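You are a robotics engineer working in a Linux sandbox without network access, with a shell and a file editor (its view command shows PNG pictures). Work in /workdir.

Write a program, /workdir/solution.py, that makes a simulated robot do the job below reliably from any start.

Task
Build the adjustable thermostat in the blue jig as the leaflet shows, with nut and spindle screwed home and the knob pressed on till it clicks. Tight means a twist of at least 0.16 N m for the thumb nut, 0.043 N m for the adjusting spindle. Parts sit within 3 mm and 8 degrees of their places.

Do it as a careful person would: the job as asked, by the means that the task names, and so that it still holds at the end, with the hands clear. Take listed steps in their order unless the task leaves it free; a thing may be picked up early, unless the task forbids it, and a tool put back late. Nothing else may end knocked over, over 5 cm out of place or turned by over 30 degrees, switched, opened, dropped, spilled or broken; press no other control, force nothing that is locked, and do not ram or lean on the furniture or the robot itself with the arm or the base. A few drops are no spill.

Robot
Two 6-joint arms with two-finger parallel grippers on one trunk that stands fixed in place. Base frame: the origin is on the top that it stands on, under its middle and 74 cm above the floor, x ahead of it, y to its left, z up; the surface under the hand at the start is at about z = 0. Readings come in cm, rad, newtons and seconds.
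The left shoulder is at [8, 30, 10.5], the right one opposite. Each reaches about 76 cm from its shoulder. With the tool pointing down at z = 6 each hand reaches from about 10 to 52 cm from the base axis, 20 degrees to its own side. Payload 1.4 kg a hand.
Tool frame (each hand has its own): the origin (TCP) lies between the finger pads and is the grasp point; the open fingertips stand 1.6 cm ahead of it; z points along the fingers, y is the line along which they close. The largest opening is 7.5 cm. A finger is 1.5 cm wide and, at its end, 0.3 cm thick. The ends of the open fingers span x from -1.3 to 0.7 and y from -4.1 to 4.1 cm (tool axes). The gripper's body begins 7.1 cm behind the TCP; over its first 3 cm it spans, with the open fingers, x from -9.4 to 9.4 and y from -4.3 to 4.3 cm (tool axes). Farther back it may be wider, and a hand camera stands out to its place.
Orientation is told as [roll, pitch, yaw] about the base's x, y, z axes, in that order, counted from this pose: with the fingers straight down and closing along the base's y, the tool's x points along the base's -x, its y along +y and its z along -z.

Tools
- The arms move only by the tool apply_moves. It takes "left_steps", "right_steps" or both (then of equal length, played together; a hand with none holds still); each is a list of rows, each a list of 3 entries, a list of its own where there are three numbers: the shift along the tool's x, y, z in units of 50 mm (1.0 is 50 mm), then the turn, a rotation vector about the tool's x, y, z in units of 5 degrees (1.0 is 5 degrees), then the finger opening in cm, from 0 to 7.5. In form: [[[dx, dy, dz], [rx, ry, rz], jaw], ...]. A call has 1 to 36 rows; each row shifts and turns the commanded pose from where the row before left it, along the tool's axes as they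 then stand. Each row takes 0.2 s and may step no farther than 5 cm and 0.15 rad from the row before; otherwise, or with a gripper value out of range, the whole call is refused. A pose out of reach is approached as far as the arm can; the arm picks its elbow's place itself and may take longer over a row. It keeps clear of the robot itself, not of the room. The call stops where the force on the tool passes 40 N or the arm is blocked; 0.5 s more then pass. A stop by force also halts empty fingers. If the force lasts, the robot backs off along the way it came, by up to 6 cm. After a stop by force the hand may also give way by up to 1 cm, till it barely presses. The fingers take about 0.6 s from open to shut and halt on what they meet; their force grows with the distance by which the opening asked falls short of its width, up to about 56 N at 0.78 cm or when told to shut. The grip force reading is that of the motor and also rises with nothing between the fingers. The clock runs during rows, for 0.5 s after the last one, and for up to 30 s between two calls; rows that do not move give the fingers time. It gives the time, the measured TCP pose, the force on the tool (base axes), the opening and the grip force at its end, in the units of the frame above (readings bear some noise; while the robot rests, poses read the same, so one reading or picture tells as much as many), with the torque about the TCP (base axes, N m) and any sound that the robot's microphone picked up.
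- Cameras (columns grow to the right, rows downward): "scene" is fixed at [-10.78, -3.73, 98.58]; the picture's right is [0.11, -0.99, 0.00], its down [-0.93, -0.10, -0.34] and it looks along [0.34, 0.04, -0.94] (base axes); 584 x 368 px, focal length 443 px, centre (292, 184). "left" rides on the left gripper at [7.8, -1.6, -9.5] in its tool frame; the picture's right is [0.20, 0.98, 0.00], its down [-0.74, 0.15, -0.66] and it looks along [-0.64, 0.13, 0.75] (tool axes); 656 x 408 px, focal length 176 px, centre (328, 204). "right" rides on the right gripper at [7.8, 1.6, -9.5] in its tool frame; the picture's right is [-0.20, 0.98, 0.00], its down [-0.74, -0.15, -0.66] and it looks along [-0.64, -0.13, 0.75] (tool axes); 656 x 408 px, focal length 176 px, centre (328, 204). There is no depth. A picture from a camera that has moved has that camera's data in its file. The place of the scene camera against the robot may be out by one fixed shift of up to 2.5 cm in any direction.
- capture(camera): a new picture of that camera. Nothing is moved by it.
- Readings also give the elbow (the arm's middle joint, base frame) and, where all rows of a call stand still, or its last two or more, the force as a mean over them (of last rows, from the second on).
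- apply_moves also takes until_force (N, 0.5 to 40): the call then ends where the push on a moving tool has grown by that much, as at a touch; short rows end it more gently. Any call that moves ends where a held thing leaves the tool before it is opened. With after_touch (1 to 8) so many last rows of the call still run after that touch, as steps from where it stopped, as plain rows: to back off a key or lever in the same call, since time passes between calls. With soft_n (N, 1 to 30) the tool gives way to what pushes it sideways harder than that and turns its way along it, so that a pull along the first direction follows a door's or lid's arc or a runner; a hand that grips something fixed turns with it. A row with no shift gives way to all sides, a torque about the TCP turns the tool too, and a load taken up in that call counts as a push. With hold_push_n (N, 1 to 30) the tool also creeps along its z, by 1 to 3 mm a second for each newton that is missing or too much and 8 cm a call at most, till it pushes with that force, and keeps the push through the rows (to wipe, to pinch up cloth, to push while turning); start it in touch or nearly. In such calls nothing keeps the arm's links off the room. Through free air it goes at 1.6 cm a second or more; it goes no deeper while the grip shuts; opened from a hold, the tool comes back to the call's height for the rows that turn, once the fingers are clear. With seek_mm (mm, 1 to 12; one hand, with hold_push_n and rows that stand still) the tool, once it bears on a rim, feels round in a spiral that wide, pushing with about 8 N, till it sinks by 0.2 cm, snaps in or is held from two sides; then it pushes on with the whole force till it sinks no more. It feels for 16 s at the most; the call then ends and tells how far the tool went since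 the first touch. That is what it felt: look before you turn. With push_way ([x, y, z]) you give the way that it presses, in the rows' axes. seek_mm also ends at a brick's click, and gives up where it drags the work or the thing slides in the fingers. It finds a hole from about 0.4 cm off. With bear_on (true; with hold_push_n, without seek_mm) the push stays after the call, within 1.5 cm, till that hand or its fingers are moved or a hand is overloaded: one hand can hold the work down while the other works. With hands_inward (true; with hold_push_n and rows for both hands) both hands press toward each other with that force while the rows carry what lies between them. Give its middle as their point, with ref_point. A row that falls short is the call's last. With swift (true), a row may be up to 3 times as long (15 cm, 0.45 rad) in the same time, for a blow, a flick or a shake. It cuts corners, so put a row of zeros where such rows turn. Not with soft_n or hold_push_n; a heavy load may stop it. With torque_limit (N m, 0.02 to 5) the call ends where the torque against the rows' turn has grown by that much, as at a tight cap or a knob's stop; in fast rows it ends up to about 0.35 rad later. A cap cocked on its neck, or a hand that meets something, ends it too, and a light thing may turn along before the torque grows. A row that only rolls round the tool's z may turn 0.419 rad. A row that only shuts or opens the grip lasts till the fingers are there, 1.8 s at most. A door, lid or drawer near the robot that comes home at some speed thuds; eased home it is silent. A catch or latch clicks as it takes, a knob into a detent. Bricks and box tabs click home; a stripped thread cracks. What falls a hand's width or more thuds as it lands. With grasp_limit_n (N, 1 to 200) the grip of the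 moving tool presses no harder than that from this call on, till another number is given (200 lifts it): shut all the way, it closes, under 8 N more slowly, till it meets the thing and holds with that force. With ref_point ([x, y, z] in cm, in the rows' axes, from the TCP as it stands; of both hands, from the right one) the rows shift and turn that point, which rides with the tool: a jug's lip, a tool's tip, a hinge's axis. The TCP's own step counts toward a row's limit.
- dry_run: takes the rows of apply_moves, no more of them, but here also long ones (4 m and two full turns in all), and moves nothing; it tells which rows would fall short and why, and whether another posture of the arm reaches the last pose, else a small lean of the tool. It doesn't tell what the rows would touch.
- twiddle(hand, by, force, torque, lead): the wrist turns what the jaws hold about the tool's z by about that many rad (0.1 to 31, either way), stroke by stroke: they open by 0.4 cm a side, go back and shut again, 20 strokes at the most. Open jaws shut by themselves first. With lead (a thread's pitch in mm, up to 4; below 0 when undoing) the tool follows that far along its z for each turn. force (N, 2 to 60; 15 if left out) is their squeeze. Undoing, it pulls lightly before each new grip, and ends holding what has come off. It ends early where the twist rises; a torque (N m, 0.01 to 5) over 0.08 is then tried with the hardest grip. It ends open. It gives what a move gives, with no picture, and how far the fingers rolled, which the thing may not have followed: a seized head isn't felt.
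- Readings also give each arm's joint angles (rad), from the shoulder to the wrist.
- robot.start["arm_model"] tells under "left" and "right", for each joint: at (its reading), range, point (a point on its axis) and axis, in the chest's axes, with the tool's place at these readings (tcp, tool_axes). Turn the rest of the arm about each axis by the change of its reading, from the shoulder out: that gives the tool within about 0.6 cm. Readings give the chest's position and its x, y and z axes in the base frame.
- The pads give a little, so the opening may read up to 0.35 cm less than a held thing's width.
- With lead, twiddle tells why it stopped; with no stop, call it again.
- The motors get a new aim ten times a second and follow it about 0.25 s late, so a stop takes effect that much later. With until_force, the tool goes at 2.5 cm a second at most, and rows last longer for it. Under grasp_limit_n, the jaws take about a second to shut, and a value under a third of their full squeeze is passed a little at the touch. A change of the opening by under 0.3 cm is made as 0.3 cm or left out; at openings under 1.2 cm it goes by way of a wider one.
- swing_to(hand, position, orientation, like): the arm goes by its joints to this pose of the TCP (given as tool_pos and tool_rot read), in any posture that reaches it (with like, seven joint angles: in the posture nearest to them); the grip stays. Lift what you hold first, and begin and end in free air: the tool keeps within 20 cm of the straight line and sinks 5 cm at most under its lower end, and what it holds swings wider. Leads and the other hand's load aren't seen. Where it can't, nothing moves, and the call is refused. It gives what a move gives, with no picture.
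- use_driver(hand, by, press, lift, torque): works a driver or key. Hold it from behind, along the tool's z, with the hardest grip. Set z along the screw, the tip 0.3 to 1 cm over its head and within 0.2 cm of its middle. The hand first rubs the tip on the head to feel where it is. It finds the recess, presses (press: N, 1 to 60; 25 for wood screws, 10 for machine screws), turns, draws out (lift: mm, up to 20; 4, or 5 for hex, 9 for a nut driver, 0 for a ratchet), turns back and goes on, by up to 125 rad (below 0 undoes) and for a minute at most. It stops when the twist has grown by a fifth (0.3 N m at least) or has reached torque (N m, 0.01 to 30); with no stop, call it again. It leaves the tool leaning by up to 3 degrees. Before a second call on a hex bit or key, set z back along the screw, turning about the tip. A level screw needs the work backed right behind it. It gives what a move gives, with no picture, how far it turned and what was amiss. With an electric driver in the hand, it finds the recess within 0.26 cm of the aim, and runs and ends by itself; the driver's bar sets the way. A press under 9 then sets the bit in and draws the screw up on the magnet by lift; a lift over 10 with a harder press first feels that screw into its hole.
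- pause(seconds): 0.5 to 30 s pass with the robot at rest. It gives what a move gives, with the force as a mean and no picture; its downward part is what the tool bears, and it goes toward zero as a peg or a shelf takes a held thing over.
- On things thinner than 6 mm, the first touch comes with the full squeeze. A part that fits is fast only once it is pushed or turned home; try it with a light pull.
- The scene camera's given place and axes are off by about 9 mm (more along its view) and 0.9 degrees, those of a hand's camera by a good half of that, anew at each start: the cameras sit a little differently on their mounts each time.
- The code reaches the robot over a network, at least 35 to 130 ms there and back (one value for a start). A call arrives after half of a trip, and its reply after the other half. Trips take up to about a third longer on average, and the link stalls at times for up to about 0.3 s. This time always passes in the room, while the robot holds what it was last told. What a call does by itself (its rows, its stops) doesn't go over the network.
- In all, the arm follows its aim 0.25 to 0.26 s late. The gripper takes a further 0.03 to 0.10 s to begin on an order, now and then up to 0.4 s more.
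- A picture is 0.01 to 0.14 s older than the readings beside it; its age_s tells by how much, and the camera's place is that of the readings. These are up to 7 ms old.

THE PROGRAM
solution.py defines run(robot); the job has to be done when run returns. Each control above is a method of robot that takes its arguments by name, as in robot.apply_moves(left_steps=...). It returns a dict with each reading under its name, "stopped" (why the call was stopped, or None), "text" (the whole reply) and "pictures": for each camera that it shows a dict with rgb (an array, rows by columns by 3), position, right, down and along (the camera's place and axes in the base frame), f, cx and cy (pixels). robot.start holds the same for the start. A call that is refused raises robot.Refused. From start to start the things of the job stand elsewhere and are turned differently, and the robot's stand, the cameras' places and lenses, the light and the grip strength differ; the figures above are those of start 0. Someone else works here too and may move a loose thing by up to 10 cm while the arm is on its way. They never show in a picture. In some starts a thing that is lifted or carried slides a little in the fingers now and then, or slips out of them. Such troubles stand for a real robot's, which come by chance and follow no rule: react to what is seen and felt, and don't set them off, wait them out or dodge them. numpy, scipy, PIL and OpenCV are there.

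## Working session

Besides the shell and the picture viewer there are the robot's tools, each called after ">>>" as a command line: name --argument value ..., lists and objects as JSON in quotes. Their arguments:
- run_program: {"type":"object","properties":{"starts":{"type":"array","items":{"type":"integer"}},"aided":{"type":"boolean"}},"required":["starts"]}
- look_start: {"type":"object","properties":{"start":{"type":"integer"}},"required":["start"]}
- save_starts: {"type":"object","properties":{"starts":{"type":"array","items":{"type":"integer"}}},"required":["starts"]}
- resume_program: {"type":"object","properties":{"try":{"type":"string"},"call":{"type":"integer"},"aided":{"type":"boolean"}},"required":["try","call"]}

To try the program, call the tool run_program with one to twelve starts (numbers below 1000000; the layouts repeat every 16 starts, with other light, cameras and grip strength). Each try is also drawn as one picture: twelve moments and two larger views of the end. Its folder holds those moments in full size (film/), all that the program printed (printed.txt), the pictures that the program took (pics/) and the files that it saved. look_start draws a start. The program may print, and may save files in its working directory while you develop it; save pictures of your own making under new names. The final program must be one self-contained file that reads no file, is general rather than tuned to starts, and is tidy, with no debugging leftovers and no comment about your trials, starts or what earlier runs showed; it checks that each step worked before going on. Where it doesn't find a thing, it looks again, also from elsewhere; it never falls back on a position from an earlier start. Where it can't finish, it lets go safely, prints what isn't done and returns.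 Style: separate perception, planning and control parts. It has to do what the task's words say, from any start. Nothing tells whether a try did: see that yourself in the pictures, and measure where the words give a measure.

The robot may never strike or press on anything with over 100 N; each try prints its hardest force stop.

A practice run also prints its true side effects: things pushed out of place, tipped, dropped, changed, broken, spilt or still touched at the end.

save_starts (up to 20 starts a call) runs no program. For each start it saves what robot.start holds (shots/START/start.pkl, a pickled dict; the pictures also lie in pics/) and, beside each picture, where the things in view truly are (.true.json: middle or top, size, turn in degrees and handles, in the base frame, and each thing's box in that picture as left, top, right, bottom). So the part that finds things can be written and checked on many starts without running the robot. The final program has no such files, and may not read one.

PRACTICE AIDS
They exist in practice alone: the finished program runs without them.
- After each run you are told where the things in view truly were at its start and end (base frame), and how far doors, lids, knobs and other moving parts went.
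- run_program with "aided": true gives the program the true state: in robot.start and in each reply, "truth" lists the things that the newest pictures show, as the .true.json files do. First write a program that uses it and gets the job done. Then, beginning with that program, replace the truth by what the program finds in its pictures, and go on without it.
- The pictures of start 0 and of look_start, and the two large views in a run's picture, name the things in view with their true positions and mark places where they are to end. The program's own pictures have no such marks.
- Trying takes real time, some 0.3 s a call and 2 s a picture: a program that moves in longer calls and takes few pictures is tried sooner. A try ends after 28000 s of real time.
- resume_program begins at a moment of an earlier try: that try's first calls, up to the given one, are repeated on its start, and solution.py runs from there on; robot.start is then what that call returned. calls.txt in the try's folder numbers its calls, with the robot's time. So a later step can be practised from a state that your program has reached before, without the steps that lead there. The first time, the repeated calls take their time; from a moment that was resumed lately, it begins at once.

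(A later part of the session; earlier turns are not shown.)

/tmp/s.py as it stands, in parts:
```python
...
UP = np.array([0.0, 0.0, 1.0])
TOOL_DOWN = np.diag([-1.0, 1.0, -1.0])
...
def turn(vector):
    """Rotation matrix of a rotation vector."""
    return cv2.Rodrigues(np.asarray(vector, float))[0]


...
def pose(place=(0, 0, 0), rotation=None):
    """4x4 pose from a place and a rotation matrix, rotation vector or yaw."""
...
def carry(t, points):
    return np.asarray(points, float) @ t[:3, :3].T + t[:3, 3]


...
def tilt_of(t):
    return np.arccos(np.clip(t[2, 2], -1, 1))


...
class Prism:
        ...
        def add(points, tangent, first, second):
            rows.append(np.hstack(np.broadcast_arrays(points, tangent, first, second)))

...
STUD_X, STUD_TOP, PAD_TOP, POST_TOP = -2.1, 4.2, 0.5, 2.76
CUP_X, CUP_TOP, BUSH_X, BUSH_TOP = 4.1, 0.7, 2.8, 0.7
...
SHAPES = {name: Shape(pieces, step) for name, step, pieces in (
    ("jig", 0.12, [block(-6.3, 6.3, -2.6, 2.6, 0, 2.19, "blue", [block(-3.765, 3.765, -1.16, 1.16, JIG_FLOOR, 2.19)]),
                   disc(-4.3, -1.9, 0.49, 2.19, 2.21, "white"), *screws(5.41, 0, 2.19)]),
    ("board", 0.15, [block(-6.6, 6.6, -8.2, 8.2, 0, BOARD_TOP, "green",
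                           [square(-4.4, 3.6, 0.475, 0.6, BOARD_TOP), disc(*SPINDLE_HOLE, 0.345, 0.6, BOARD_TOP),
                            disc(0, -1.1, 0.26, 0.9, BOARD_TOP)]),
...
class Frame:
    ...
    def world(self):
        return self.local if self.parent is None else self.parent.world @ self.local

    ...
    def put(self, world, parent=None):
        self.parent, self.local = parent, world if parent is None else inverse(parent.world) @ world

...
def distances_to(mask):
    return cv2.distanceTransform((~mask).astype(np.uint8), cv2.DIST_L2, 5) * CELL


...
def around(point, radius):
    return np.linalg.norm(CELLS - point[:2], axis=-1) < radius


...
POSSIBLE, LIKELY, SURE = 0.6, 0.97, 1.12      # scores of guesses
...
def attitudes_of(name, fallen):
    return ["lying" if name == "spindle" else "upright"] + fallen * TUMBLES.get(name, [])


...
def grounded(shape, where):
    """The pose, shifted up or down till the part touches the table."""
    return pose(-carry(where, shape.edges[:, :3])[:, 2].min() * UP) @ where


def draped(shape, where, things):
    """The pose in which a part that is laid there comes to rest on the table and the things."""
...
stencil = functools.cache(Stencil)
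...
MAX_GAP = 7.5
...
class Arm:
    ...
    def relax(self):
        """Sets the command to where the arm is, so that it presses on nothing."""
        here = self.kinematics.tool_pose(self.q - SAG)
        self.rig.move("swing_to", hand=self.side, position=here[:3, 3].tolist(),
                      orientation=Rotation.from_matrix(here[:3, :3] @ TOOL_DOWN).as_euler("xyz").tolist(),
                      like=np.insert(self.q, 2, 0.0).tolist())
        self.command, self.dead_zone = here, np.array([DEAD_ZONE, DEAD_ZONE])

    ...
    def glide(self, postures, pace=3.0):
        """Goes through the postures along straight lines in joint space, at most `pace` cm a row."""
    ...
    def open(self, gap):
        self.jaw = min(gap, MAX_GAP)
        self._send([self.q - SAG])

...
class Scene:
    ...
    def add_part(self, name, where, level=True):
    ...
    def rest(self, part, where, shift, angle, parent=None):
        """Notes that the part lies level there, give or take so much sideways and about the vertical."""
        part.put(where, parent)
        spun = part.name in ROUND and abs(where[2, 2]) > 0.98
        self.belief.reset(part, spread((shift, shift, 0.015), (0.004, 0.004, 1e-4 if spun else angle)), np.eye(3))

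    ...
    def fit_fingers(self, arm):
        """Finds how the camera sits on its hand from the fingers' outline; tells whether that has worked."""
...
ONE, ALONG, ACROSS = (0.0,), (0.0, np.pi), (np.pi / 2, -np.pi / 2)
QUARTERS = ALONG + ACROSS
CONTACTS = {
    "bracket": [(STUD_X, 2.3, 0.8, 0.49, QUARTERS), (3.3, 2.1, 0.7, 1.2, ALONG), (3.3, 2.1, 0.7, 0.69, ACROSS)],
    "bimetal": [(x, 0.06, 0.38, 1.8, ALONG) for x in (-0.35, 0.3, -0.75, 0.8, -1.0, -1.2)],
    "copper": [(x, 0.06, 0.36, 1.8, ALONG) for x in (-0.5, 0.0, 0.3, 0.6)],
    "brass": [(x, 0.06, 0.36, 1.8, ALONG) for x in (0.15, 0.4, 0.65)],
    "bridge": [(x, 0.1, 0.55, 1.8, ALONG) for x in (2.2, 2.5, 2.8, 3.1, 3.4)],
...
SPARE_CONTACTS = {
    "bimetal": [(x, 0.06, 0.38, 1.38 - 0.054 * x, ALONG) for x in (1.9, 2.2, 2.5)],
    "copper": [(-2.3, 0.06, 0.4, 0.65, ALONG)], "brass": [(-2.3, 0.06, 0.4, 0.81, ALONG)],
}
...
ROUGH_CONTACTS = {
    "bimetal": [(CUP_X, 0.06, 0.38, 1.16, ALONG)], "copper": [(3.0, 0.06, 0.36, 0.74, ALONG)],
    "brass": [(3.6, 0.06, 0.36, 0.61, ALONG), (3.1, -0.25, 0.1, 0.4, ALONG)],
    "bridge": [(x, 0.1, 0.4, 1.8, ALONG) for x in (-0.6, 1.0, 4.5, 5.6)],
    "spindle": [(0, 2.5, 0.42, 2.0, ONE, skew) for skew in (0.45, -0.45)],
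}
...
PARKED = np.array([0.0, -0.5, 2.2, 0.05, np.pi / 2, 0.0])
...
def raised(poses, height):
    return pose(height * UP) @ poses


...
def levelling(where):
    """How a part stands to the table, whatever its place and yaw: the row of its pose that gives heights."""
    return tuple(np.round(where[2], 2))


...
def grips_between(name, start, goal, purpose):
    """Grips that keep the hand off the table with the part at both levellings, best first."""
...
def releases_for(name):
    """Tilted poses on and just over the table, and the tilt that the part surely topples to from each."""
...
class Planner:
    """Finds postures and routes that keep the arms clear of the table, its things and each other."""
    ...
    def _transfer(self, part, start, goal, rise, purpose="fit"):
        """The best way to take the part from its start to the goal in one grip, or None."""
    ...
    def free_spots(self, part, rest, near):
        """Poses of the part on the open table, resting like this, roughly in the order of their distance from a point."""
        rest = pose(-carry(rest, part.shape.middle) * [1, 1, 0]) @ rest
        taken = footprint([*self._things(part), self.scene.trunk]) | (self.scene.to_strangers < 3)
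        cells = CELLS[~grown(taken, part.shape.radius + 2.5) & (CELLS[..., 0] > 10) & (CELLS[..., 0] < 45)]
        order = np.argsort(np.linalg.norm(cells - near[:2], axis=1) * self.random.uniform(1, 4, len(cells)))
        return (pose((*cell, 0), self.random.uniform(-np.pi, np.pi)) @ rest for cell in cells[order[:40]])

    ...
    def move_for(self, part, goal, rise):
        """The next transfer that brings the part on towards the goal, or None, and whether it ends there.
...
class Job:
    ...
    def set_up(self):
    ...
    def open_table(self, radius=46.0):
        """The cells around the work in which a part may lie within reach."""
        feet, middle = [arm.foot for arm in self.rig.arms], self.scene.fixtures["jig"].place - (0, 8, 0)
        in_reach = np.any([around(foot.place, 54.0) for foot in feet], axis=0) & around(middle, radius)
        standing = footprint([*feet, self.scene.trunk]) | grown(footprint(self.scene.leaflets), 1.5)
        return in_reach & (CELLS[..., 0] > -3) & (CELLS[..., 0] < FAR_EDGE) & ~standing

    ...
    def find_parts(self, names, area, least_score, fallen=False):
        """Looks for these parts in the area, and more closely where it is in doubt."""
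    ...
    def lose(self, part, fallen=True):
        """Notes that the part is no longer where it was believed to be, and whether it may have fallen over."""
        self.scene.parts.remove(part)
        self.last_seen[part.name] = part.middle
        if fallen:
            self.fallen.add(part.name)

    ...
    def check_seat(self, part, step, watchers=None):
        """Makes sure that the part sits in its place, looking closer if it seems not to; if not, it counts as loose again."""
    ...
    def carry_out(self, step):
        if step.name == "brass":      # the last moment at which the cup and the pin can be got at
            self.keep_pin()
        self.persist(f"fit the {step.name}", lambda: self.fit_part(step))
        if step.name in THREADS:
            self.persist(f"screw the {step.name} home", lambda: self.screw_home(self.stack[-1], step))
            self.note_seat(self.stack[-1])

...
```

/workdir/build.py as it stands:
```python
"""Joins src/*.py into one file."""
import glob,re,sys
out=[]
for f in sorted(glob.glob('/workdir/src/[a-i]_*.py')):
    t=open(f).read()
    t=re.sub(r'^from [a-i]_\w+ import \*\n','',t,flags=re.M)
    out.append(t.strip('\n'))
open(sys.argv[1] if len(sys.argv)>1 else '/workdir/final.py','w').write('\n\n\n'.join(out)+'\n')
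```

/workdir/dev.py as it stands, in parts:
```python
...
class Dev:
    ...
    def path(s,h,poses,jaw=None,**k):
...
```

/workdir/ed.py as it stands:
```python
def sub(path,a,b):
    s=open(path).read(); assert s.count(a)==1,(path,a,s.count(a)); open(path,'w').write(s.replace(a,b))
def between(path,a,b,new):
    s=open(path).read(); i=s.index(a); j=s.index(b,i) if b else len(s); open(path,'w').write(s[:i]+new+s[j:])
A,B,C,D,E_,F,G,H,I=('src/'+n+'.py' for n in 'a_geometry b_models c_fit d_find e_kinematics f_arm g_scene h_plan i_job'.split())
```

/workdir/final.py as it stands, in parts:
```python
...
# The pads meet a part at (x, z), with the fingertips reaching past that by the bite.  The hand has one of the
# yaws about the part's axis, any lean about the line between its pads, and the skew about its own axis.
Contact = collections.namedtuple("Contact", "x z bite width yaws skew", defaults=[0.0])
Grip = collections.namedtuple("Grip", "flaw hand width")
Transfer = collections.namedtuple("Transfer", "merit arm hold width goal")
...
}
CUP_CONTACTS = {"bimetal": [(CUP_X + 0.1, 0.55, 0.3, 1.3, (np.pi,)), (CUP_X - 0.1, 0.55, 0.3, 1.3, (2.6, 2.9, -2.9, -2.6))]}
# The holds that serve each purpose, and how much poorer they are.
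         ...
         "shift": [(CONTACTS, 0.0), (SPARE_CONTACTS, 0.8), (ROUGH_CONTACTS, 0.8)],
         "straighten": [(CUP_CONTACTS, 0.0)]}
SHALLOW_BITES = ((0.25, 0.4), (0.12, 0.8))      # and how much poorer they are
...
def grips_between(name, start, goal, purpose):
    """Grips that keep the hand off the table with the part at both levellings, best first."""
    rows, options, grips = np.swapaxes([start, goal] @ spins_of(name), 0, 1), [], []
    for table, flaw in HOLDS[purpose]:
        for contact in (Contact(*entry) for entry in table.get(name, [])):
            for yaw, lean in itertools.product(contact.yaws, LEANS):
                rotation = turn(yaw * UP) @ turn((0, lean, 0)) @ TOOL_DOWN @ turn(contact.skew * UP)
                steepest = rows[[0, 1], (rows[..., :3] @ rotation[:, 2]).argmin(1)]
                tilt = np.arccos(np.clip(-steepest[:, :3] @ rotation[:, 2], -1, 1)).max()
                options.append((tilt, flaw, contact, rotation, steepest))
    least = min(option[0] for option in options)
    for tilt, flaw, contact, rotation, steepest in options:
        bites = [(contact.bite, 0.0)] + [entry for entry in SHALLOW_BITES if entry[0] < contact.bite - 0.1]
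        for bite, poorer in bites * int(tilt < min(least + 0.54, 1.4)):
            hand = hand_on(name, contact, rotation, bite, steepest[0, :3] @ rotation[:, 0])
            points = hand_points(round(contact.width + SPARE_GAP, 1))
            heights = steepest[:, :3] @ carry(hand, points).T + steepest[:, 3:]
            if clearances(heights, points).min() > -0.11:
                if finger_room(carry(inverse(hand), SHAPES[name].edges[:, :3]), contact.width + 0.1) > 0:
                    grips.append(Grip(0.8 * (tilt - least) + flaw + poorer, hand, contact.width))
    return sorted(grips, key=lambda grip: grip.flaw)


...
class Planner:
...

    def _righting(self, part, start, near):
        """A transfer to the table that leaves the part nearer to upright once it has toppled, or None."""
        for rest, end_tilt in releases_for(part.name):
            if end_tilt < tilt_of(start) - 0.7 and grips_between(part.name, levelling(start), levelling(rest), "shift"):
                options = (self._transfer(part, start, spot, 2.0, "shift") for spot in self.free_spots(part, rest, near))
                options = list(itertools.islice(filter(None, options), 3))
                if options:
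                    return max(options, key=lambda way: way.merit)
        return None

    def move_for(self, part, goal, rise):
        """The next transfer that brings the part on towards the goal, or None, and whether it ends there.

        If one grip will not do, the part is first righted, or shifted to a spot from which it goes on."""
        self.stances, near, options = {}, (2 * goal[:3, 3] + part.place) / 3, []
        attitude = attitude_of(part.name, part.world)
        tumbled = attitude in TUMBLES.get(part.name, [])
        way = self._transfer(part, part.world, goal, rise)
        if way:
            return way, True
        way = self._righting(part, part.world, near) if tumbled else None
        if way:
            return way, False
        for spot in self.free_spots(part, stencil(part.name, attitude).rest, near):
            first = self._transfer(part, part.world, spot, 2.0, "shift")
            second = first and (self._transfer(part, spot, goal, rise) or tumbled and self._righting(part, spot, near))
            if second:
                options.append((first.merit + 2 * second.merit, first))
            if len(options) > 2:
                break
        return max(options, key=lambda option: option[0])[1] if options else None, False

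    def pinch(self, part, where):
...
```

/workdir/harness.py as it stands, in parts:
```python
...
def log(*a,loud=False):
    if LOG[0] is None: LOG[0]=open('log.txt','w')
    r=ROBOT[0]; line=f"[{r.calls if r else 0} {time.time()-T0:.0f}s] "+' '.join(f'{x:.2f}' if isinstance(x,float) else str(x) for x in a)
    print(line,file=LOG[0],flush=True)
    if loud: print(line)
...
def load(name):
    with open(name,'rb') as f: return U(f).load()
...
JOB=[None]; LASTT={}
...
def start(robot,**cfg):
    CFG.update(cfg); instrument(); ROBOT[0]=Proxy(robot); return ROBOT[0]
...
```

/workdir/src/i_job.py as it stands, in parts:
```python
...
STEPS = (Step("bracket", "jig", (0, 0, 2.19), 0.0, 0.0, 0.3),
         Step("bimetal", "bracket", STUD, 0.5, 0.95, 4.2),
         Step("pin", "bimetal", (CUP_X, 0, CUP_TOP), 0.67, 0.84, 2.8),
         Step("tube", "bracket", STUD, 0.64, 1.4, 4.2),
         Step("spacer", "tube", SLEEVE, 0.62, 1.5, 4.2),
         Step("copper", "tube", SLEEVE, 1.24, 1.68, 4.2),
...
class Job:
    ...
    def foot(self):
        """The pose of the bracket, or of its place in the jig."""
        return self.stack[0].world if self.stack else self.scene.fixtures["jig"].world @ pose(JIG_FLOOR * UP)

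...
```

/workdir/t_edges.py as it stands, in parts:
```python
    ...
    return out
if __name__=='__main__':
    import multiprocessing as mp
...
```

```bash
cd /workdir && grep -n "def resting_places" -A75 src/d_find.py | cut -c1-170; sed -n 965,1002p runs/053_start104/calls.txt | cut -c1-160; ls runs/*/ck_1.pkl | tail -30
```

```text
255:def resting_places(area, fixtures, shape, props):
256-    """Points of the area on the table, on the fixtures' ledges, and wherever the props may hold a part up."""
257-    shifts = CELL * np.array([(0, 0), (0.5, 0), (0, 0.5), (0.5, 0.5)][:4 if shape.radius < 2 else 1])
258-    layers = [(area & ~footprint(fixtures), 0.0)]
259-    for fixture in fixtures:
260-        for level in LEVELS[fixture.name]:
261-            ledge = footprint([fixture])
262-            if level == PEG_SEAT:
263-                pegs = carry(fixture.world, at_level(np.array(BOARD_PEGS), 0.0))[:, :2]
264-                ledge &= np.linalg.norm(CELLS[:, :, None] - pegs, axis=-1).min(-1) < 1.4
265-            layers.append((area & ledge, level))
266-    heights = heights_under(at_level(CELLS, 0.0).reshape(-1, 3), props).reshape(area.shape)
267-    for level in np.arange(0.8, heights.max(), 0.8):
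268-        layers.append((area & (heights < level + 0.4) & grown(heights > level - 0.4, shape.radius), level))
269-    return np.vstack([at_level(CELLS[mask] + shift, level) for mask, level in layers for shift in shifts])
270-
271-
272-def likely_poses(stills, name, attitude, places, count=20):
273-    """The poses at which the part's tints show in it and not around it, best first."""
274-    pattern = stencil(name, attitude)
275-    probes = slice(pattern.probes)
276-    shown = tints_at(stills, places[:, None] + pattern.points[probes], pattern.tints[probes], pattern.facing[probes])[0].max(1)
277-    places = places[np.argsort(-shown)[:min((shown > 0.08).sum(), 2000 * pattern.probes)]]
278-    period = 2 * np.pi if attitude == "lying" else np.pi / 12 if name in ROUND else np.pi / 2 if name == "tube" else 2 * np.pi
279-    yaws = np.arange(0, period - 0.01, np.pi / 12)
280-    place, yaw = np.indices((len(places), len(yaws))).reshape(2, -1)
281-    poses = np.array([pose(rotation=angle) for angle in yaws])[yaw]
282-    poses[:, :3, 3], yaws = places[place], yaws[yaw]
283-    for stride, keep in ((4, 1500), (1, 500)):
284-        contrast = pattern.contrast(stills, poses, stride)
285-        best = np.argsort(-contrast)[:min(keep, (contrast > 0.08).sum())]
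286-        poses, yaws = poses[best], yaws[best]
287-    found = []
288-    while len(poses) and len(found) < count:
289-        found.append(poses[0] @ pattern.rest)
290-        apart = np.abs(poses[:, :3, 3] - poses[0, :3, 3]) > [0.8, 0.8, 0.1]
291-        distinct = apart.any(1) | (np.abs(wrap(yaws - yaws[0], period)) > 0.6)
292-        poses, yaws = poses[distinct], yaws[distinct]
293-    return found
294-
295-
296-def appraise(stills, name, attitude, where, others, bearing, fallen):
297-    """Fits a part near this pose to the stills that show it best; edges and tints make up the score."""
298-    belief, pattern, (sink, lean), level = Belief(), stencil(name, attitude), BEARINGS[bearing], bearing == "level"
299-    part = belief.reset(Frame(where, None, SHAPES[name], name), spread(0.0, 0.0))
300-    belief.widen(part, spread((0.33, 0.33, sink), (lean, lean, 0.12)), np.eye(3))
301-    laid, inner = where @ inverse(pattern.rest), slice(pattern.INNER)
302-    sharpness = np.array([np.minimum(still.sample(carry(laid, pattern.points[inner]), pattern.facing[inner])[1], 12).mean()
303-                          for still in stills])
304-    views = [copy.copy(stills[k]) for k in np.argsort(-sharpness)[:4] if sharpness[k] > 0.55 * sharpness.max()]
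305-    if not views:
306-        return Guess(0.0, where, level)
307-    for view in views:
308-        view.camera = belief.reset(Frame(view.camera.world), spread(0.05, 0.003))
309-    fit = Fit(belief, [(view, [part]) for view in views], others)
310-    edges = min(fit.match(part) / CLARITY.get(name, 1.0), 1.0) * fit.seen(part) / (fit.seen(part) + 4)
311-    tints = min(pattern.contrast(stills, (part.world @ inverse(pattern.rest))[None])[0], 0.85)
312-    found, due = sum(contour.tally_mark(part) for contour in fit.contours) if fallen and name in MARKS else (0, 0)
313-    return Guess(edges + 0.5 * tints + 0.5 * (found - 0.5 * due) / (due + 12), part.world, level)
314-
315-
316-def is_alike(name, first, second):
317-    """Whether the part looks the same at both poses."""
318-    step, middle = inverse(first) @ second, SHAPES[name].middle
319-    turned = tilt_of(step) if name in (*ROUND, "tube") else np.linalg.norm(turn_of(step[:3, :3]))
320-    return np.linalg.norm(carry(step, middle) - middle) < 0.6 and (turned < 0.4 or turned > 2.7 and name in REVERSIBLE)
321-
322-
323-def rise_between(shape, first, second):
324-    """How much higher or lower a part's corners are at one pose than at the other, at most."""
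325-    return np.abs((first - second)[2] @ np.c_[shape.edges[::4, :3], np.ones(len(shape.edges[::4]))].T).max()
326-
327-
328-def settled(guess, shape, props):
329-    """The guess, laid flat if it all but lies on the table; else it counts less the more it floats or is sunk in."""
330-    flat, points = draped(shape, guess.where, []), carry(guess.where, shape.edges[:, :3])
965 583.0 s swing_to
966 583.1 s capture
967 584.0 s dry_run
968 584.1 s dry_run
969 588.9 s apply_moves
970 589.7 s swing_to
971 589.8 s capture
972 590.3 s dry_run
973 595.9 s apply_moves
974 596.7 s swing_to
975 597.0 s dry_run
976 597.1 s dry_run
977 603.3 s apply_moves
978 604.1 s swing_to
979 604.2 s capture
980 604.7 s dry_run
981 610.9 s apply_moves
982 611.7 s swing_to
983 612.0 s dry_run
984 612.1 s dry_run
985 616.8 s apply_moves
986 617.7 s swing_to
987 617.8 s capture
988 621.1 s dry_run
989 621.2 s dry_run
990 624.0 s apply_moves
991 624.1 s capture
992 628.8 s dry_run
993 628.9 s dry_run
994 631.3 s apply_moves
995 631.4 s capture
996 637.8 s dry_run
997 642.4 s apply_moves
998 643.2 s swing_to
999 644.1 s dry_run
1000 644.2 s dry_run
1001 648.8 s apply_moves
1002 649.6 s swing_to
runs/039_start55/ck_1.pkl
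runs/039_start56/ck_1.pkl
runs/039_start57/ck_1.pkl
runs/039_start58/ck_1.pkl
runs/039_start59/ck_1.pkl
runs/039_start60/ck_1.pkl
runs/042_start62/ck_1.pkl
runs/042_start64/ck_1.pkl
runs/042_start69/ck_1.pkl
runs/042_start71/ck_1.pkl
runs/043_start69/ck_1.pkl
runs/043_start71/ck_1.pkl
runs/044_start47/ck_1.pkl
runs/044_start51/ck_1.pkl
runs/044_start57/ck_1.pkl
runs/044_start64/ck_1.pkl
runs/044_start69/ck_1.pkl
runs/044_start71/ck_1.pkl
runs/045_start51/ck_1.pkl
runs/045_start52/ck_1.pkl
runs/045_start66/ck_1.pkl
runs/045_start69/ck_1.pkl
runs/050_start74/ck_1.pkl
runs/050_start77/ck_1.pkl
runs/050_start80/ck_1.pkl
runs/050_start87/ck_1.pkl
runs/051_start75/ck_1.pkl
runs/051_start77/ck_1.pkl
runs/051_start84/ck_1.pkl
runs/051_start87/ck_1.pkl
```

```bash
cd /workdir && cat > e_tmp.py <<'EOF'
from ed import *
sub(H,'''# yaws about the part's axis, any lean about the line between its pads, and the skew about its own axis.
Contact = collections.namedtuple("Contact", "x z bite width yaws skew", defaults=[0.0])
''','''# yaws about the part's axis, the cant to its side, any lean about the line between its pads, and the skew
# about its own axis.
Contact = collections.namedtuple("Contact", "x z bite width yaws skew cant", defaults=[0.0, 0.0])
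''')
sub(H,'''CUP_CONTACTS = {''','''# Holds that only serve to get a part out of a corner, or off something against which it leans.
LAST_CONTACTS = {
    "bimetal": [(CUP_X, 0.5, 0.3, 0.8, tuple(np.arange(12) * np.pi / 6))],
    "bridge": [(BUSH_X, 0.5, 0.25, 1.3, tuple(np.arange(12) * np.pi / 6))],
    "spindle": [(0, 3.8, 0.4, 0.6, ONE), (0, 1.5, 0.4, 1.0, ONE)],
    **{name: [(0, length / 2, 0.3, length, ONE, 0.0, side * np.pi / 2) for side in (1, -1)]
       for name, length in (("pin", 1.27), ("tube", 2.08), ("nut", 1.19), ("knob", 1.7))},
}
CANTED_CONTACTS = {name: [Contact(*entry)._replace(cant=cant) for cant in (-0.4, -0.2, 0.2, 0.4)
                          for entry in (*CONTACTS[name][:1], *SPARE_CONTACTS.get(name, [])[-1:], *ROUGH_CONTACTS.get(name, []))]
                   for name in CONTACTS}
CUP_CONTACTS = {''')
sub(H,'''         "straighten": [''','''         "free": [(CONTACTS, 0.0), (SPARE_CONTACTS, 0.0), (ROUGH_CONTACTS, 0.4), (LAST_CONTACTS, 0.4), (CANTED_CONTACTS, 0.8)],
         "straighten": [''')
sub(H,'''                rotation = turn(yaw * UP) @ turn((0, lean, 0)) @ TOOL_DOWN @ turn(contact.skew * UP)
''','''                rotation = turn(yaw * UP) @ turn((contact.cant, 0, 0)) @ turn((0, lean, 0)) @ TOOL_DOWN @ turn(contact.skew * UP)
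''')
between(H,'''    def _righting(self''','''    def move_for(''','''    def _to_table(self, part, start, rest, near, purpose):
        """A transfer that leaves the part on the open table, resting like this, or None."""
        if not grips_between(part.name, levelling(start), levelling(rest), purpose):
            return None
        options = (self._transfer(part, start, spot, 2.0, purpose) for spot in self.free_spots(part, rest, near))
        return max(itertools.islice(filter(None, options), 3), key=lambda way: way.merit, default=None)

    def _righting(self, part, start, near):
        """A transfer to the table that leaves the part nearer to upright once it has toppled, or None."""
        rests = (rest for rest, end_tilt in releases_for(part.name) if end_tilt < tilt_of(start) - 0.7)
        return next(filter(None, (self._to_table(part, start, rest, near, "shift") for rest in rests)), None)

    def _freeing(self, part, near):
        """A transfer that merely takes the part out to the open table, tilted as it is, or None."""
        rests = (raised(grounded(part.shape, part.world), drop) for drop in (0.0, 0.4))
        return next(filter(None, (self._to_table(part, part.world, rest, near, "free") for rest in rests)), None)

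''')
sub(H,'''        If one grip will not do, the part is first righted, or shifted to a spot from which it goes on."""''','''        If one grip will not do, the part is first righted, shifted to a spot from which it goes on, or freed."""''')
sub(H,'''if options else None, False
''','''if options else self._freeing(part, near), False
''')
EOF
python3 e_tmp.py && grep -n "def grounded" -A4 src/*.py && cat > t_free.py <<'EOF'
import sys; sys.path.insert(0,'/workdir')
from harness import *
Planner._is_allowed=staticmethod(lambda a,h:True)
F0=Planner._freeing; USED=[0]
def fr(s,*a): USED[0]=time.time(); return F0(s,*a)
Planner._freeing=fr
def one(k):
    job=load('runs/039_start56/ck_1.pkl' if k!=-4 else 'runs/051_start75/ck_1.pkl')[0]; sc=job.scene; rnd=np.random.default_rng(abs(k)); job.planner=Planner(sc)
    for arm in job.rig.arms: arm.q=PARKED.copy()
    name='pin' if k==-4 else 'bimetal' if k<0 else rnd.choice(['bimetal','copper','brass','bridge']*2+['pin','tube','spacer','washer','ring','nut','spindle','knob'])
    part=next(p for p in sc.parts if p.name==name); others=[t for t in sc.things if t is not part]; sh=part.shape
    if k==-4: w=pose((23.6,-3.7,0),0.3)@stencil('pin','lying').rest; fx='jig'
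    elif k<0:
        w=pose((20.9,20.0,0),np.radians(-15))@pose(rotation=((0.2,0.27,0.33)[-k-1],0,0))@pose(-sh.middle*[1,1,0]); w=grounded(sh,w); fx='rack'
        rack=sc.fixtures['rack']; w=pose((rack.place-(27.5,26,0))*[1,1,0]*0)@w
    else:
        while True:
            fx=rnd.choice(['jig','rack','board']); f=sc.fixtures[fx]; box=f.shape.box
            p=rnd.uniform(box[0]-2.5,box[1]+2.5); p[2]=0
            if (np.abs(p[:2])<box[1,:2]-(1 if fx=='rack' else -.5)).all(): continue
            att=rnd.choice(attitudes_of(name,True)); r=stencil(name,att).rest
            w=draped(sh,pose(carry(f.world,p),rnd.uniform(-3.2,3.2))@pose(-carry(r,sh.middle)*[1,1,0])@r,others)
            if r[2,:3]@w[2,:3]>0.8: break
    part.put(w,None); step=next(s for s in STEPS if s.name==name); t=time.time(); USED[0]=0
    x={'pin':2.0,'spindle':.7,'ring':.7,'knob':.7}.get(name,STUD_X)
    way,direct=job.planner.move_for(part,job.foot@pose((x,0,step.release)), max(step.clear, STUD_TOP) + 1.0 - step.release)
    out=f'{k} {name} {fx} mid{part.middle} up{w[2,:3]} {time.time()-t:.0f}s '+(f'FREE({time.time()-USED[0]:.0f}s) ' if USED[0] else '')
    return out+('NOWAY' if not way else f'{direct} {way.merit:.1f} w{way.width:.2f} z{(part.world@way.hold)[:3,2]} pad{way.hold[:3,1]}')
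if __name__=='__main__':
    import multiprocessing as mp
    for l in mp.Pool(2).imap_unordered(one,range(int(sys.argv[1]),int(sys.argv[2]))): print(l,flush=True)
EOF
timeout 200 ./py t_free.py -4 60
```

```text
src/d_find.py:189:def grounded(shape, where):
src/d_find.py-190-    """The pose, shifted up or down till the part touches the table."""
src/d_find.py-191-    return pose(-carry(where, shape.edges[:, :3])[:, 2].min() * UP) @ where
src/d_find.py-192-
src/d_find.py-193-
-3 bimetal rack mid[20.87 19.89  0.62] up[0.   0.32 0.95] 4s FREE(4s) False 1.3 w0.80 z[-0.04  0.19 -0.98] pad[-0.87  0.5  -0.  ]
-4 pin jig mid[24.02 -3.57  0.19] up[-1.    0.   -0.01] 4s FREE(3s) NOWAY
-2 bimetal rack mid[20.88 19.91  0.58] up[0.   0.27 0.96] 3s FREE(3s) False 1.5 w0.80 z[ 0.11  0.09 -0.99] pad[ 0.87  0.5  -0.  ]
-1 bimetal rack mid[20.88 19.93  0.52] up[0.   0.2  0.98] 3s FREE(3s) False 1.5 w0.80 z[ 0.1   0.02 -1.  ] pad[ 0.87  0.5  -0.  ]
1 bridge rack mid[18.68 19.86  0.35] up[0. 0. 1.] 1s True 0.2 w1.80 z[ 0.  0. -1.] pad[-0.  1.  0.]
0 nut rack mid[16.33 29.25  0.59] up[0. 0. 1.] 2s True 1.2 w2.40 z[ 0.  0. -1.] pad[-0.5  -0.87  0.  ]
2 nut jig mid[25.41  9.6   2.5 ] up[-0.05 -0.59 -0.81] 2s False 0.3 w2.40 z[ 0.55  0.16 -0.82] pad[ 0.97 -0.26  0.  ]
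4 washer board mid[ 36.51 -14.11   0.09] up[0. 0. 1.] 0s True 0.9 w1.41 z[ 0.  0. -1.] pad[0.97 0.26 0.  ]
3 ring jig mid[18.32  1.9   0.21] up[0. 0. 1.] 4s True 0.4 w2.42 z[ 0.17  0.02 -0.98] pad[-0. -1.  0.]
5 spacer jig mid[27.31 14.    0.31] up[0. 0. 1.] 3s True 1.6 w2.21 z[ 0.  0. -1.] pad[-0.5   0.87  0.  ]
7 knob jig mid[25.49 14.76  0.85] up[0. 0. 1.] 1s True 1.9 w2.56 z[-0.02 -0.09 -1.  ] pad[0.5  0.87 0.  ]
8 washer jig mid[20.43 -2.54  0.08] up[0. 0. 1.] 1s True 1.1 w1.41 z[ 0.  0. -1.] pad[-0.26 -0.97  0.  ]
6 bridge board mid[36.53 -4.97  0.35] up[ 0.  0. -1.] 4s False -0.9 w1.80 z[-0.18  0.68 -0.71] pad[-0. -1. -0.]
10 ring rack mid[37.03 27.14  0.21] up[0. 0. 1.] 1s True 1.2 w2.42 z[ 0.  0. -1.] pad[-0.71  0.71  0.  ]
11 brass rack mid[17.   20.17  0.09] up[ 0.05 -0.    1.  ] 2s False -0.9 w1.80 z[-0.04  0.01 -1.  ] pad[-0. -1. -0.]
12 tube jig mid[19.11 -1.83  0.42] up[-1.  0.  0.] 3s False 1.5 w0.85 z[-0. -0. -1.] pad[ 0.  1. -0.]
9 brass rack mid[34.86 20.38  0.2 ] up[ 0.  0. -1.] 10s False 1.0 w0.40 z[ 0.09  0.01 -1.  ] pad[0. 1. 0.]
13 spindle jig mid[23.44 -1.81  0.9 ] up[-1.    0.   -0.01] 13s FREE(9s) False -0.3 w2.00 z[ 0.29  0.01 -0.96] pad[-0.28 -0.61 -0.74]
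14 brass jig mid[26.5  14.35  0.75] up[-0.12  0.58 -0.81] 13s FREE(4s) False 0.8 w0.40 z[ 0.41 -0.01 -0.91] pad[-0.    0.98  0.2 ]
15 spindle rack mid[33.08 19.54  0.9 ] up[-1.    0.   -0.01] 3s False 1.5 w1.80 z[ 0.16  0.06 -0.99] pad[0. 1. 0.]
17 washer jig mid[17.32  1.86  0.09] up[0. 0. 1.] 1s True 1.1 w1.41 z[ 0.  0. -1.] pad[ 0.26 -0.97  0.  ]
16 pin rack mid[17.53 27.03  0.63] up[0. 0. 1.] 5s FREE(3s) NOWAY
18 spindle rack mid[35.5  20.49  0.9 ] up[-1.    0.   -0.01] 3s False 0.6 w2.00 z[ 0.01  0.   -1.  ] pad[-0.   -0.9  -0.43]
19 tube rack mid[21.61 20.21  1.04] up[0. 0. 1.] 1s True 1.3 w0.85 z[ 0.  0. -1.] pad[-0. -1.  0.]
21 bimetal jig mid[21.5  -2.42  0.12] up[ 0.13  0.   -0.99] 5s False -0.9 w1.16 z[ 0.72 -0.15 -0.67] pad[-0.  1. -0.]
22 ring rack mid[17.4  30.22  0.47] up[ 0.21 -0.04  0.98] 0s True 1.2 w2.42 z[ 0.07  0.03 -1.  ] pad[0.5  0.87 0.  ]
20 spindle jig mid[18.35  6.71  1.28] up[-0.89  0.13  0.44] 6s False 0.3 w2.00 z[ 0.43 -0.16 -0.89] pad[ 0.    0.9  -0.43]
23 bimetal board mid[25.31 -5.93  1.3 ] up[ 0.26 -0.33  0.91] 4s True 0.6 w1.80 z[-0.14 -0.31 -0.94] pad[ 0.  1. -0.]
25 pin jig mid[19.32 14.82  0.63] up[0. 0. 1.] 3s True 1.1 w0.40 z[-0.09  0.01 -1.  ] pad[0.97 0.26 0.  ]
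26 nut rack mid[16.93 29.74  1.19] up[-1.    0.03  0.  ] 8s FREE(6s) False 1.3 w1.19 z[-0.01  0.03 -1.  ] pad[-0. -0.  1.]
24 brass rack mid[35.21 25.16  1.88] up[-0.06 -0.42 -0.91] 15s FREE(3s) False 0.9 w0.40 z[-0.23 -0.14 -0.96] pad[-0.   -0.98  0.2 ]
27 bimetal rack mid[15.64 22.07  0.12] up[ 0.13  0.   -0.99] 3s False -0.1 w1.80 z[ 0.16 -0.65 -0.74] pad[-0. -1.  0.]
29 spindle rack mid[24.29 32.7   0.9 ] up[-1.    0.   -0.01] 3s False 1.7 w1.80 z[-0.08 -0.01 -1.  ] pad[-0. -1.  0.]
28 spacer jig mid[26.07  9.06  0.31] up[0. 0. 1.] 5s True -0.1 w2.21 z[ 0.  0. -1.] pad[0.26 0.97 0.  ]
31 pin board mid[29.98 -6.07  0.63] up[0. 0. 1.] 5s True 1.2 w0.40 z[ 0.  0. -1.] pad[ 0.71 -0.71  0.  ]
32 spindle rack mid[37.27 19.6   0.9 ] up[-1.    0.   -0.01] 1s True 0.8 w1.80 z[ 0.22 -0.37 -0.9 ] pad[-0. -1. -0.]
30 copper jig mid[18.01  7.27  1.38] up[-0.34 -0.38  0.86] 7s False -0.0 w1.80 z[ 0.55 -0.08 -0.83] pad[ 0. -1.  0.]
34 copper jig mid[26.22  0.98  1.66] up[-0.45  0.06  0.89] 2s True 1.6 w1.80 z[-0.13  0.04 -0.99] pad[-0.  1. -0.]
33 spindle rack mid[35.89 25.18  1.14] up[-0.86  0.27 -0.44] 3s False -0.4 w2.00 z[-0.04  0.02 -1.  ] pad[0.06 0.92 0.39]
35 copper rack mid[36.57 26.69  1.17] up[0.3  0.   0.95] 3s False -1.6 w0.74 z[-0.3   0.01 -0.95] pad[-0. -1. -0.]
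36 brass jig mid[26.3   7.85  1.71] up[-0.41 -0.01 -0.91] 5s False -1.3 w1.80 z[ 0.58  0.04 -0.81] pad[-0. -1.  0.]
37 brass board mid[ 17.15 -16.96   1.66] up[ 0.46 -0.03  0.89] 4s True 1.3 w1.80 z[ 0.03 -0.04 -1.  ] pad[-0. -1. -0.]
39 knob rack mid[18.48 25.53  2.81] up[-0.82 -0.57 -0.  ] 0s True 1.7 w2.56 z[ 0.04 -0.66 -0.75] pad[ 0.71 -0.71 -0.  ]
40 pin board mid[ 35.79 -17.43   0.64] up[0. 0. 1.] 3s True 1.1 w0.40 z[ 0.  0. -1.] pad[-0.26 -0.97  0.  ]
41 spacer board mid[ 35.52 -22.57   0.31] up[0. 0. 1.] 1s True 1.5 w2.21 z[ 0.  0. -1.] pad[ 0.87 -0.5   0.  ]
42 copper jig mid[24.94 -2.32  0.2 ] up[0. 0. 1.] 1s True -0.1 w1.80 z[ 0.  0. -1.] pad[-0.  1.  0.]
38 bridge rack mid[31.71 29.56  1.51] up[0.2  0.   0.98] 7s False 0.1 w1.80 z[-0.11 -0.02 -0.99] pad[-0. -1. -0.]
43 pin rack mid[15.85 32.37  0.64] up[0. 0. 1.] 2s True 0.1 w0.40 z[ 0.  0. -1.] pad[-0.87  0.5   0.  ]
45 spindle rack mid[33.41 22.25  2.48] up[-1.   -0.   -0.01] 0s True 0.7 w1.80 z[-0.3   0.19 -0.94] pad[-0.  1.  0.]
44 spacer rack mid[19.1  21.15  0.62] up[0.26 0.12 0.96] 2s True 1.5 w2.21 z[ 0.    0.29 -0.96] pad[ 0.5  -0.87 -0.  ]
47 copper board mid[ 31.08 -21.99   0.99] up[ 0.32 -0.12 -0.94] 4s False -1.7 w0.74 z[-0.28 -0.61 -0.74] pad[-0.  1.  0.]
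46 pin board mid[21.42 -6.28  0.63] up[0. 0. 1.] 6s True 0.9 w0.40 z[ 0.  0. -1.] pad[ 0.5  -0.87  0.  ]
49 bimetal board mid[32.19 -5.07  0.12] up[ 0.13  0.   -0.99] 1s False 0.1 w1.80 z[ 0.67  0.04 -0.74] pad[-0. -1. -0.]
50 ring board mid[ 17.02 -16.67   0.88] up[0.48 0.35 0.81] 1s True 1.0 w2.42 z[ 0.36  0.03 -0.93] pad[-0.5   0.87 -0.  ]
48 brass rack mid[20.16 22.41  1.78] up[-0.12  0.57  0.81] 3s True 1.6 w1.80 z[-0.25  0.58 -0.78] pad[-0. -1. -0.]
52 knob rack mid[24.42 19.63  0.85] up[ 0.  0. -1.] 1s False 0.5 w2.56 z[ 0.53  0.46 -0.71] pad[-0.71  0.71  0.  ]
53 ring jig mid[25.02 -2.72  0.21] up[0. 0. 1.] 2s True 1.6 w2.42 z[ 0.  0. -1.] pad[-0.5   0.87  0.  ]
51 brass rack mid[32.32 30.93  0.52] up[ 0.   -0.37 -0.93] 9s False 0.7 w0.40 z[-0.17 -0.37 -0.91] pad[0. 1. 0.]
55 knob rack mid[31.3  22.61  1.84] up[-0.41 -0.27 -0.87] 1s False -0.1 w2.56 z[-0.43  0.03 -0.9 ] pad[-0.5   0.87 -0.  ]
56 copper board mid[36.57 -5.11  0.2 ] up[0. 0. 1.] 0s True -0.1 w1.80 z[ 0.01  0.09 -1.  ] pad[-0. -1.  0.]
57 copper rack mid[37.14 19.92  0.2 ] up[0. 0. 1.] 0s True 0.0 w1.80 z[ 0.05  0.07 -1.  ] pad[0. 1. 0.]
54 bimetal jig mid[18.07  5.66  1.4 ] up[ 0.58 -0.   -0.82] 9s False -0.1 w1.16 z[-0.6   0.21 -0.77] pad[-0.  1.  0.]
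59 ring rack mid[18.06 21.58  0.58] up[-0.31  0.    0.95] 1s True 1.7 w2.42 z[ 0.08  0.22 -0.97] pad[ 0.26  0.97 -0.  ]
58 pin rack mid[22.3  31.04  0.19] up[-1.    0.   -0.01] 5s FREE(5s) False -0.4 w1.27 z[ 0.02 -0.17 -0.98] pad[ 0.  0. -1.]
```

```bash
cd /workdir && cat > e_tmp.py <<'EOF'
from ed import *
sub(H,'''QUARTERS = ALONG + ACROSS
''','''QUARTERS, ALL_ROUND = ALONG + ACROSS, tuple(np.arange(12) * np.pi / 6)
''')
between(H,'''LAST_CONTACTS = {''','''CANTED_CONTACTS =''','''LAST_CONTACTS = {
    "bimetal": [(CUP_X, 0.5, 0.3, 0.8, ALL_ROUND)], "bridge": [(BUSH_X, 0.5, 0.25, 1.3, ALL_ROUND)],
    "spindle": [(0, 3.8, 0.4, 0.6, ONE), (0, 1.5, 0.4, 1.0, ONE)],
    "pin": [(0, z, 0.33, 0.4, ONE) for z in (0.05, 1.22)], "tube": [(0, z, 0.5, 0.85, ONE) for z in (0.2, 1.9)],
}
ENDWISE_CONTACTS = {name: [(0, length / 2, 0.3, length, ONE, 0.0, cant) for cant in ACROSS]
                    for name in ("pin", "tube", "nut", "knob") for length in [SHAPES[name].box[1, 2]]}
''')
between(H,'''         "free": [''','''         "straighten": [''','''         "free": [(CONTACTS, 0.0), (SPARE_CONTACTS, 0.0), (ROUGH_CONTACTS, 0.4), (LAST_CONTACTS, 0.4), (ENDWISE_CONTACTS, 0.4),
                  (CANTED_CONTACTS, 0.8)],
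''')
EOF
python3 e_tmp.py && timeout 100 ./py t_free.py -4 0; python3 build.py /tmp/s.py && python3 lint.py /tmp/s.py | grep -v print; cat > solution.py <<'EOF'
import sys; sys.path.insert(0,'/workdir')
from harness import *
def run(robot):
    robot=start(robot); job=Job(robot); JOB[0]=job
    i_job.print=lambda *a:log('SAY',*a,loud=True)
    log([a.q for a in job.rig.arms],loud=True)
    def calibrate(arm):
        arm.relax(); arm.glide([PARKED])
        for gap in (MAX_GAP,4.0,1.3): arm.open(gap); job.scene.fit_fingers(arm)
    job.calibrate=calibrate
    try:
        job.set_up(); sc=job.scene
        part=sc.add_part('bracket',job.foot)
        job.find_parts([s.name for s in STEPS[1:]],job.open_table(40.),LIKELY)
        sc.strangers&=~around(np.array([21,20,0.]),7); sc.to_strangers=distances_to(sc.strangers)
        sc.rest(part,job.foot,.04,.04,sc.fixtures['jig']); job.check_seat(part,STEPS[0])
        for p in [p for p in sc.parts if p.name=='bimetal']: job.lose(p)
        job.fallen.add('bimetal'); job.last_seen['bimetal']=np.array([21,20,3.])
        job.carry_out(STEPS[1])
    except Exception: log(traceback.format_exc()[-600:],loud=True)
    log('END',len(job.stack),loud=True)
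EOF
```

```text
-3 bimetal rack mid[20.87 19.89  0.62] up[0.   0.32 0.95] 3s FREE(3s) False 1.3 w0.80 z[-0.04  0.19 -0.98] pad[-0.87  0.5  -0.  ]
-4 pin jig mid[24.02 -3.57  0.19] up[-1.    0.   -0.01] 6s FREE(4s) False -0.5 w0.40 z[ 0.07  0.02 -1.  ] pad[-0. -1. -0.]
-2 bimetal rack mid[20.88 19.91  0.58] up[0.   0.27 0.96] 3s FREE(3s) False 1.5 w0.80 z[ 0.11  0.09 -0.99] pad[ 0.87  0.5  -0.  ]
-1 bimetal rack mid[20.88 19.93  0.52] up[0.   0.2  0.98] 3s FREE(2s) False 1.5 w0.80 z[ 0.1   0.02 -1.  ] pad[ 0.87  0.5  -0.  ]
once: ['run']
undefined: ['reason', 'refusal', 'setback']
long lines 0 130
1538 def open(self, gap):
1655 trial = self._fit(views, [part], only=[part])
1656 if trial.evidence(part) > need and trial.match(part, faint=True) > 0.66:
1657 best, need, fit = self.belief.snapshot(), trial.evidence(part), trial
no such member: ['COARSE', 'INNER', 'JOINTS', 'SIDES', '__dict__']
```

>>> resume_program --try "053_start104" --call 974 --aided true

```text
start 104: the program crashed; ended at 597 s after 0 calls; force stops 0; side effects: none; picture: runs/054_start104/film.png
truly, at the start (base frame, cm): thermostat bracket middle [37.3, -7.5, 2.1], turned 107.0 degrees; bimetal strip middle [19.3, 25.6, 1.8], turned -87.0 degrees; ceramic spacer middle [25.8, -14.2, 1.9], turned -109.0 degrees; copper contact blade middle [24.5, 25.5, 1.6], turned -92.0 degrees; ceramic spacer middle [20.5, -14.0, 2.7], turned -90.0 degrees; brass contact blade middle [29.2, 25.8, 1.4], turned -90.0 degrees; ceramic spacer middle [20.5, -18.4, 2.7], turned -90.0 degrees; steel bridge middle [34.0, 25.2, 1.8], turned -94.0 degrees; red stop ring middle [25.3, -18.4, 2.6], turned -90.0 degrees; thumb nut middle [11.4, 14.1, 0.6], turned -165.0 degrees; adjusting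 spindle middle [29.2, 11.3, 0.9], turned 179.0 degrees; black knob middle [35.9, 2.7, 0.9], turned 101.0 degrees; stiff-lead thermostat middle [32.6, -36.2, 4.7], turned -84.0 degrees; stiff-lead thermostat middle [32.6, -42.3, 4.7], turned -103.0 degrees; stiff-lead thermostat middle [26.4, -36.1, 4.7], turned -77.0 degrees; stiff-lead thermostat middle [26.4, -42.4, 4.7], turned -97.0 degrees
truly, at the end (base frame, cm): thermostat bracket middle [22.5, 6.0, 4.0], turned -90.0 degrees; bimetal strip middle [20.9, 20.0, 0.6], turned -15.0 degrees; ceramic spacer middle [25.8, -14.2, 1.9], turned -109.0 degrees; copper contact blade middle [24.5, 25.5, 1.6], turned -92.0 degrees; ceramic spacer middle [20.5, -14.0, 2.7], turned -90.0 degrees; brass contact blade middle [29.2, 25.8, 1.4], turned -90.0 degrees; ceramic spacer middle [20.5, -18.4, 2.7], turned -90.0 degrees; steel bridge middle [34.0, 25.2, 1.8], turned -94.0 degrees; red stop ring middle [25.3, -18.4, 2.6], turned -90.0 degrees; thumb nut middle [11.4, 14.1, 0.6], turned -165.0 degrees; adjusting spindle middle [29.2, 11.3, 0.9], turned 179.0 degrees; black knob middle [35.9, 2.7, 0.9], turned 101.0 degrees; stiff-lead thermostat middle [32.6, -36.2, 4.7], turned -84.0 degrees; stiff-lead thermostat middle [32.6, -42.3, 4.7], turned -103.0 degrees; thermostat leaflet middle [55.7, 6.1, 13.3], turned -83.0 degrees; stiff-lead thermostat middle [26.4, -36.1, 4.7], turned -77.0 degrees
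Traceback (most recent call last):
  File "solution.py", line 4, in run
    robot=start(robot); job=Job(robot); JOB[0]=job
                            ~~~^^^^^^^
  File "/workdir/src/i_job.py", line 64, in __init__
    self.scene = Scene(robot)
                 ~~~~~^^^^^^^
  File "/workdir/src/g_scene.py", line 15, in __init__
    self.rig = Rig(robot, self.belief)
               ~~~^^^^^^^^^^^^^^^^^^^^
  File "/workdir/src/f_arm.py", line 277, in __init__
    self.arms = [Arm(self, side) for side in ("left", "right")]
                 ~~~^^^^^^^^^^^^
  File "/workdir/src/f_arm.py", line 58, in __init__
    mount = inverse(self.command) @ camera_pose(start["pictures"][side])
                                                ~~~~~~~~~~~~~~~~~^^^^^^
KeyError: 'left'
```

```bash
cd /workdir && python3 - <<'EOF'
from ed import *
sub('solution.py',"    robot=start(robot); job=Job(robot)","    robot.start['pictures']={s:robot.capture(camera=s)['pictures'][s] for s in ('left','right')}\n    robot=start(robot); job=Job(robot)")
EOF
```

```text
(no output)
```

>>> resume_program --try "053_start104" --call 974 --aided true

```text
start 104: the program ran to its end; ended at 1299 s after 726 calls; force stops 0; side effects: none; picture: runs/055_start104/film.png
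truly, at the start (base frame, cm): thermostat bracket middle [37.3, -7.5, 2.1], turned 107.0 degrees; bimetal strip middle [19.3, 25.6, 1.8], turned -87.0 degrees; ceramic spacer middle [25.8, -14.2, 1.9], turned -109.0 degrees; copper contact blade middle [24.5, 25.5, 1.6], turned -92.0 degrees; ceramic spacer middle [20.5, -14.0, 2.7], turned -90.0 degrees; brass contact blade middle [29.2, 25.8, 1.4], turned -90.0 degrees; ceramic spacer middle [20.5, -18.4, 2.7], turned -90.0 degrees; steel bridge middle [34.0, 25.2, 1.8], turned -94.0 degrees; red stop ring middle [25.3, -18.4, 2.6], turned -90.0 degrees; thumb nut middle [11.4, 14.1, 0.6], turned -165.0 degrees; adjusting spindle middle [29.2, 11.3, 0.9], turned 179.0 degrees; black knob middle [35.9, 2.7, 0.9], turned 101.0 degrees; stiff-lead thermostat middle [32.6, -36.2, 4.7], turned -84.0 degrees; stiff-lead thermostat middle [32.6, -42.3, 4.7], turned -103.0 degrees; stiff-lead thermostat middle [26.4, -36.1, 4.7], turned -77.0 degrees; stiff-lead thermostat middle [26.4, -42.4, 4.7], turned -97.0 degrees
truly, at the end (base frame, cm): thermostat bracket middle [22.5, 6.0, 4.0], turned -90.0 degrees; bimetal strip middle [22.4, 6.2, 2.8], turned -91.0 degrees; ceramic push pin middle [21.5, 15.5, 0.7], turned -62.0 degrees; square ceramic tube middle [16.2, -19.4, 1.0], turned 45.0 degrees; ceramic spacer middle [25.8, -14.2, 1.9], turned -109.0 degrees; copper contact blade middle [24.5, 25.5, 1.6], turned -92.0 degrees; ceramic spacer middle [20.5, -14.0, 2.7], turned -90.0 degrees; brass contact blade middle [29.2, 25.8, 1.4], turned -90.0 degrees; ceramic spacer middle [20.5, -18.4, 2.7], turned -90.0 degrees; steel bridge middle [34.0, 25.2, 1.8], turned -94.0 degrees; washer middle [24.3, -10.5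, 1.7], turned -79.0 degrees; red stop ring middle [25.3, -18.4, 2.6], turned -90.0 degrees; thumb nut middle [11.4, 14.1, 0.6], turned -165.0 degrees; adjusting spindle middle [29.2, 11.3, 0.9], turned 179.0 degrees; black knob middle [35.9, 2.7, 0.9], turned 101.0 degrees; thermostat leaflet middle [55.7, 6.1, 13.3], turned -83.0 degrees
[0 1s] [array([ 0.01, -0.49,  2.21,  0.05,  1.58,  0.  ]), array([ 0.  , -0.51,  2.19,  0.05,  1.58, -0.  ])]
[724 511s] END 2
```

```bash
cd /workdir && grep -E "transfer|IDENT bimetal|PICKED|DONE|shut|SAY" runs/055_start104/log.txt | cut -c1-220; python3 build.py solution.py && python3 lint.py solution.py | head -3 && cp solution.py old/solution_056.py && rm -rf old/src_0905 && cp -r src old/src_0905; JIG="{3:(22.5,6),4:(22.5,11),5:(27.5,1),6:(27.5,1),7:(22.5,1),8:(22.5,6)}" ./py endviews.py v/e53.png runs/053_start9* runs/053_start10[0-3]
```

```text
[165 152s] IDENT bimetal 21 2.8s ['1.23', '0.89', '0.66'] 0 [19.06 20.56  0.02] -16/0 T[20.9, 20.0, 0.6] -15/15 z[-0.1, 1.2]
[204 229s] IDENT bimetal 5 5.0s ['1.35', '1.15', '0.92'] 1 [18.94 20.62  0.26] -15/15 T[20.9, 20.0, 0.6] -15/15 z[-0.1, 1.2]
[209 241s] IDENT bimetal 6 6.7s ['1.45', '1.03', '0.73'] 1 [18.95 20.58  0.3 ] -15/19 T[20.9, 20.0, 0.6] -15/15 z[-0.1, 1.2]
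[214 254s] IDENT bimetal 7 6.6s ['1.51', '1.07', '0.75'] 1 [18.97 20.61  0.28] -15/15 T[20.9, 20.0, 0.6] -15/15 z[-0.1, 1.2]
[407 285s] transfer bimetal [18.97 20.61  0.28] 25.1s 190 6 RELAY [10.65  7.19  0.25] tilt 15 1.50 left contact [ 4.18 -0.13  0.22] toolz [ 0.09  0.09 -0.99] toolx [-0.24  0.97  0.06] [-0.45  0.89  0.06]
[436 309s] shut 0.67 47.40
[440 313s] PICKED bimetal left 0.65 T[20.9, 19.8, 3.2] -13/10 z[2.6, 3.8]
[517 389s] IDENT bimetal 5 2.0s ['1.40', '1.36', '0.97'] 2 [10.69  7.01  0.  ] -1/0 T[12.7, 7.0, 0.4] -1/0 z[0.0, 0.7]
[525 402s] IDENT bimetal 7 5.4s ['1.52', '1.26', '1.01'] 1 [10.7   7.02 -0.  ] -1/0 T[12.7, 7.0, 0.4] -1/0 z[0.0, 0.7]
[629 421s] transfer bimetal [10.7   7.02 -0.  ] 13.3s 101 7 direct -0.22 left contact [-0.23 -0.   -0.06] toolz [ 0.  0. -1.] toolx [-1.    0.02 -0.  ] [-0.  1. -0.]
[666 446s] shut 1.75 16.30
[671 451s] PICKED bimetal left 1.75 T[12.7, 7.3, 3.2] -2/0 z[2.8, 3.6]
[724 511s] DONE bimetal T[22.4, 6.2, 2.8] -91/0 z[2.4, 3.1] T[22.5, 6.0, 4.0] -90/0 z[1.9, 6.1]
once: ['run']
undefined: ['reason', 'refusal', 'setback']
long lines 0 130
```

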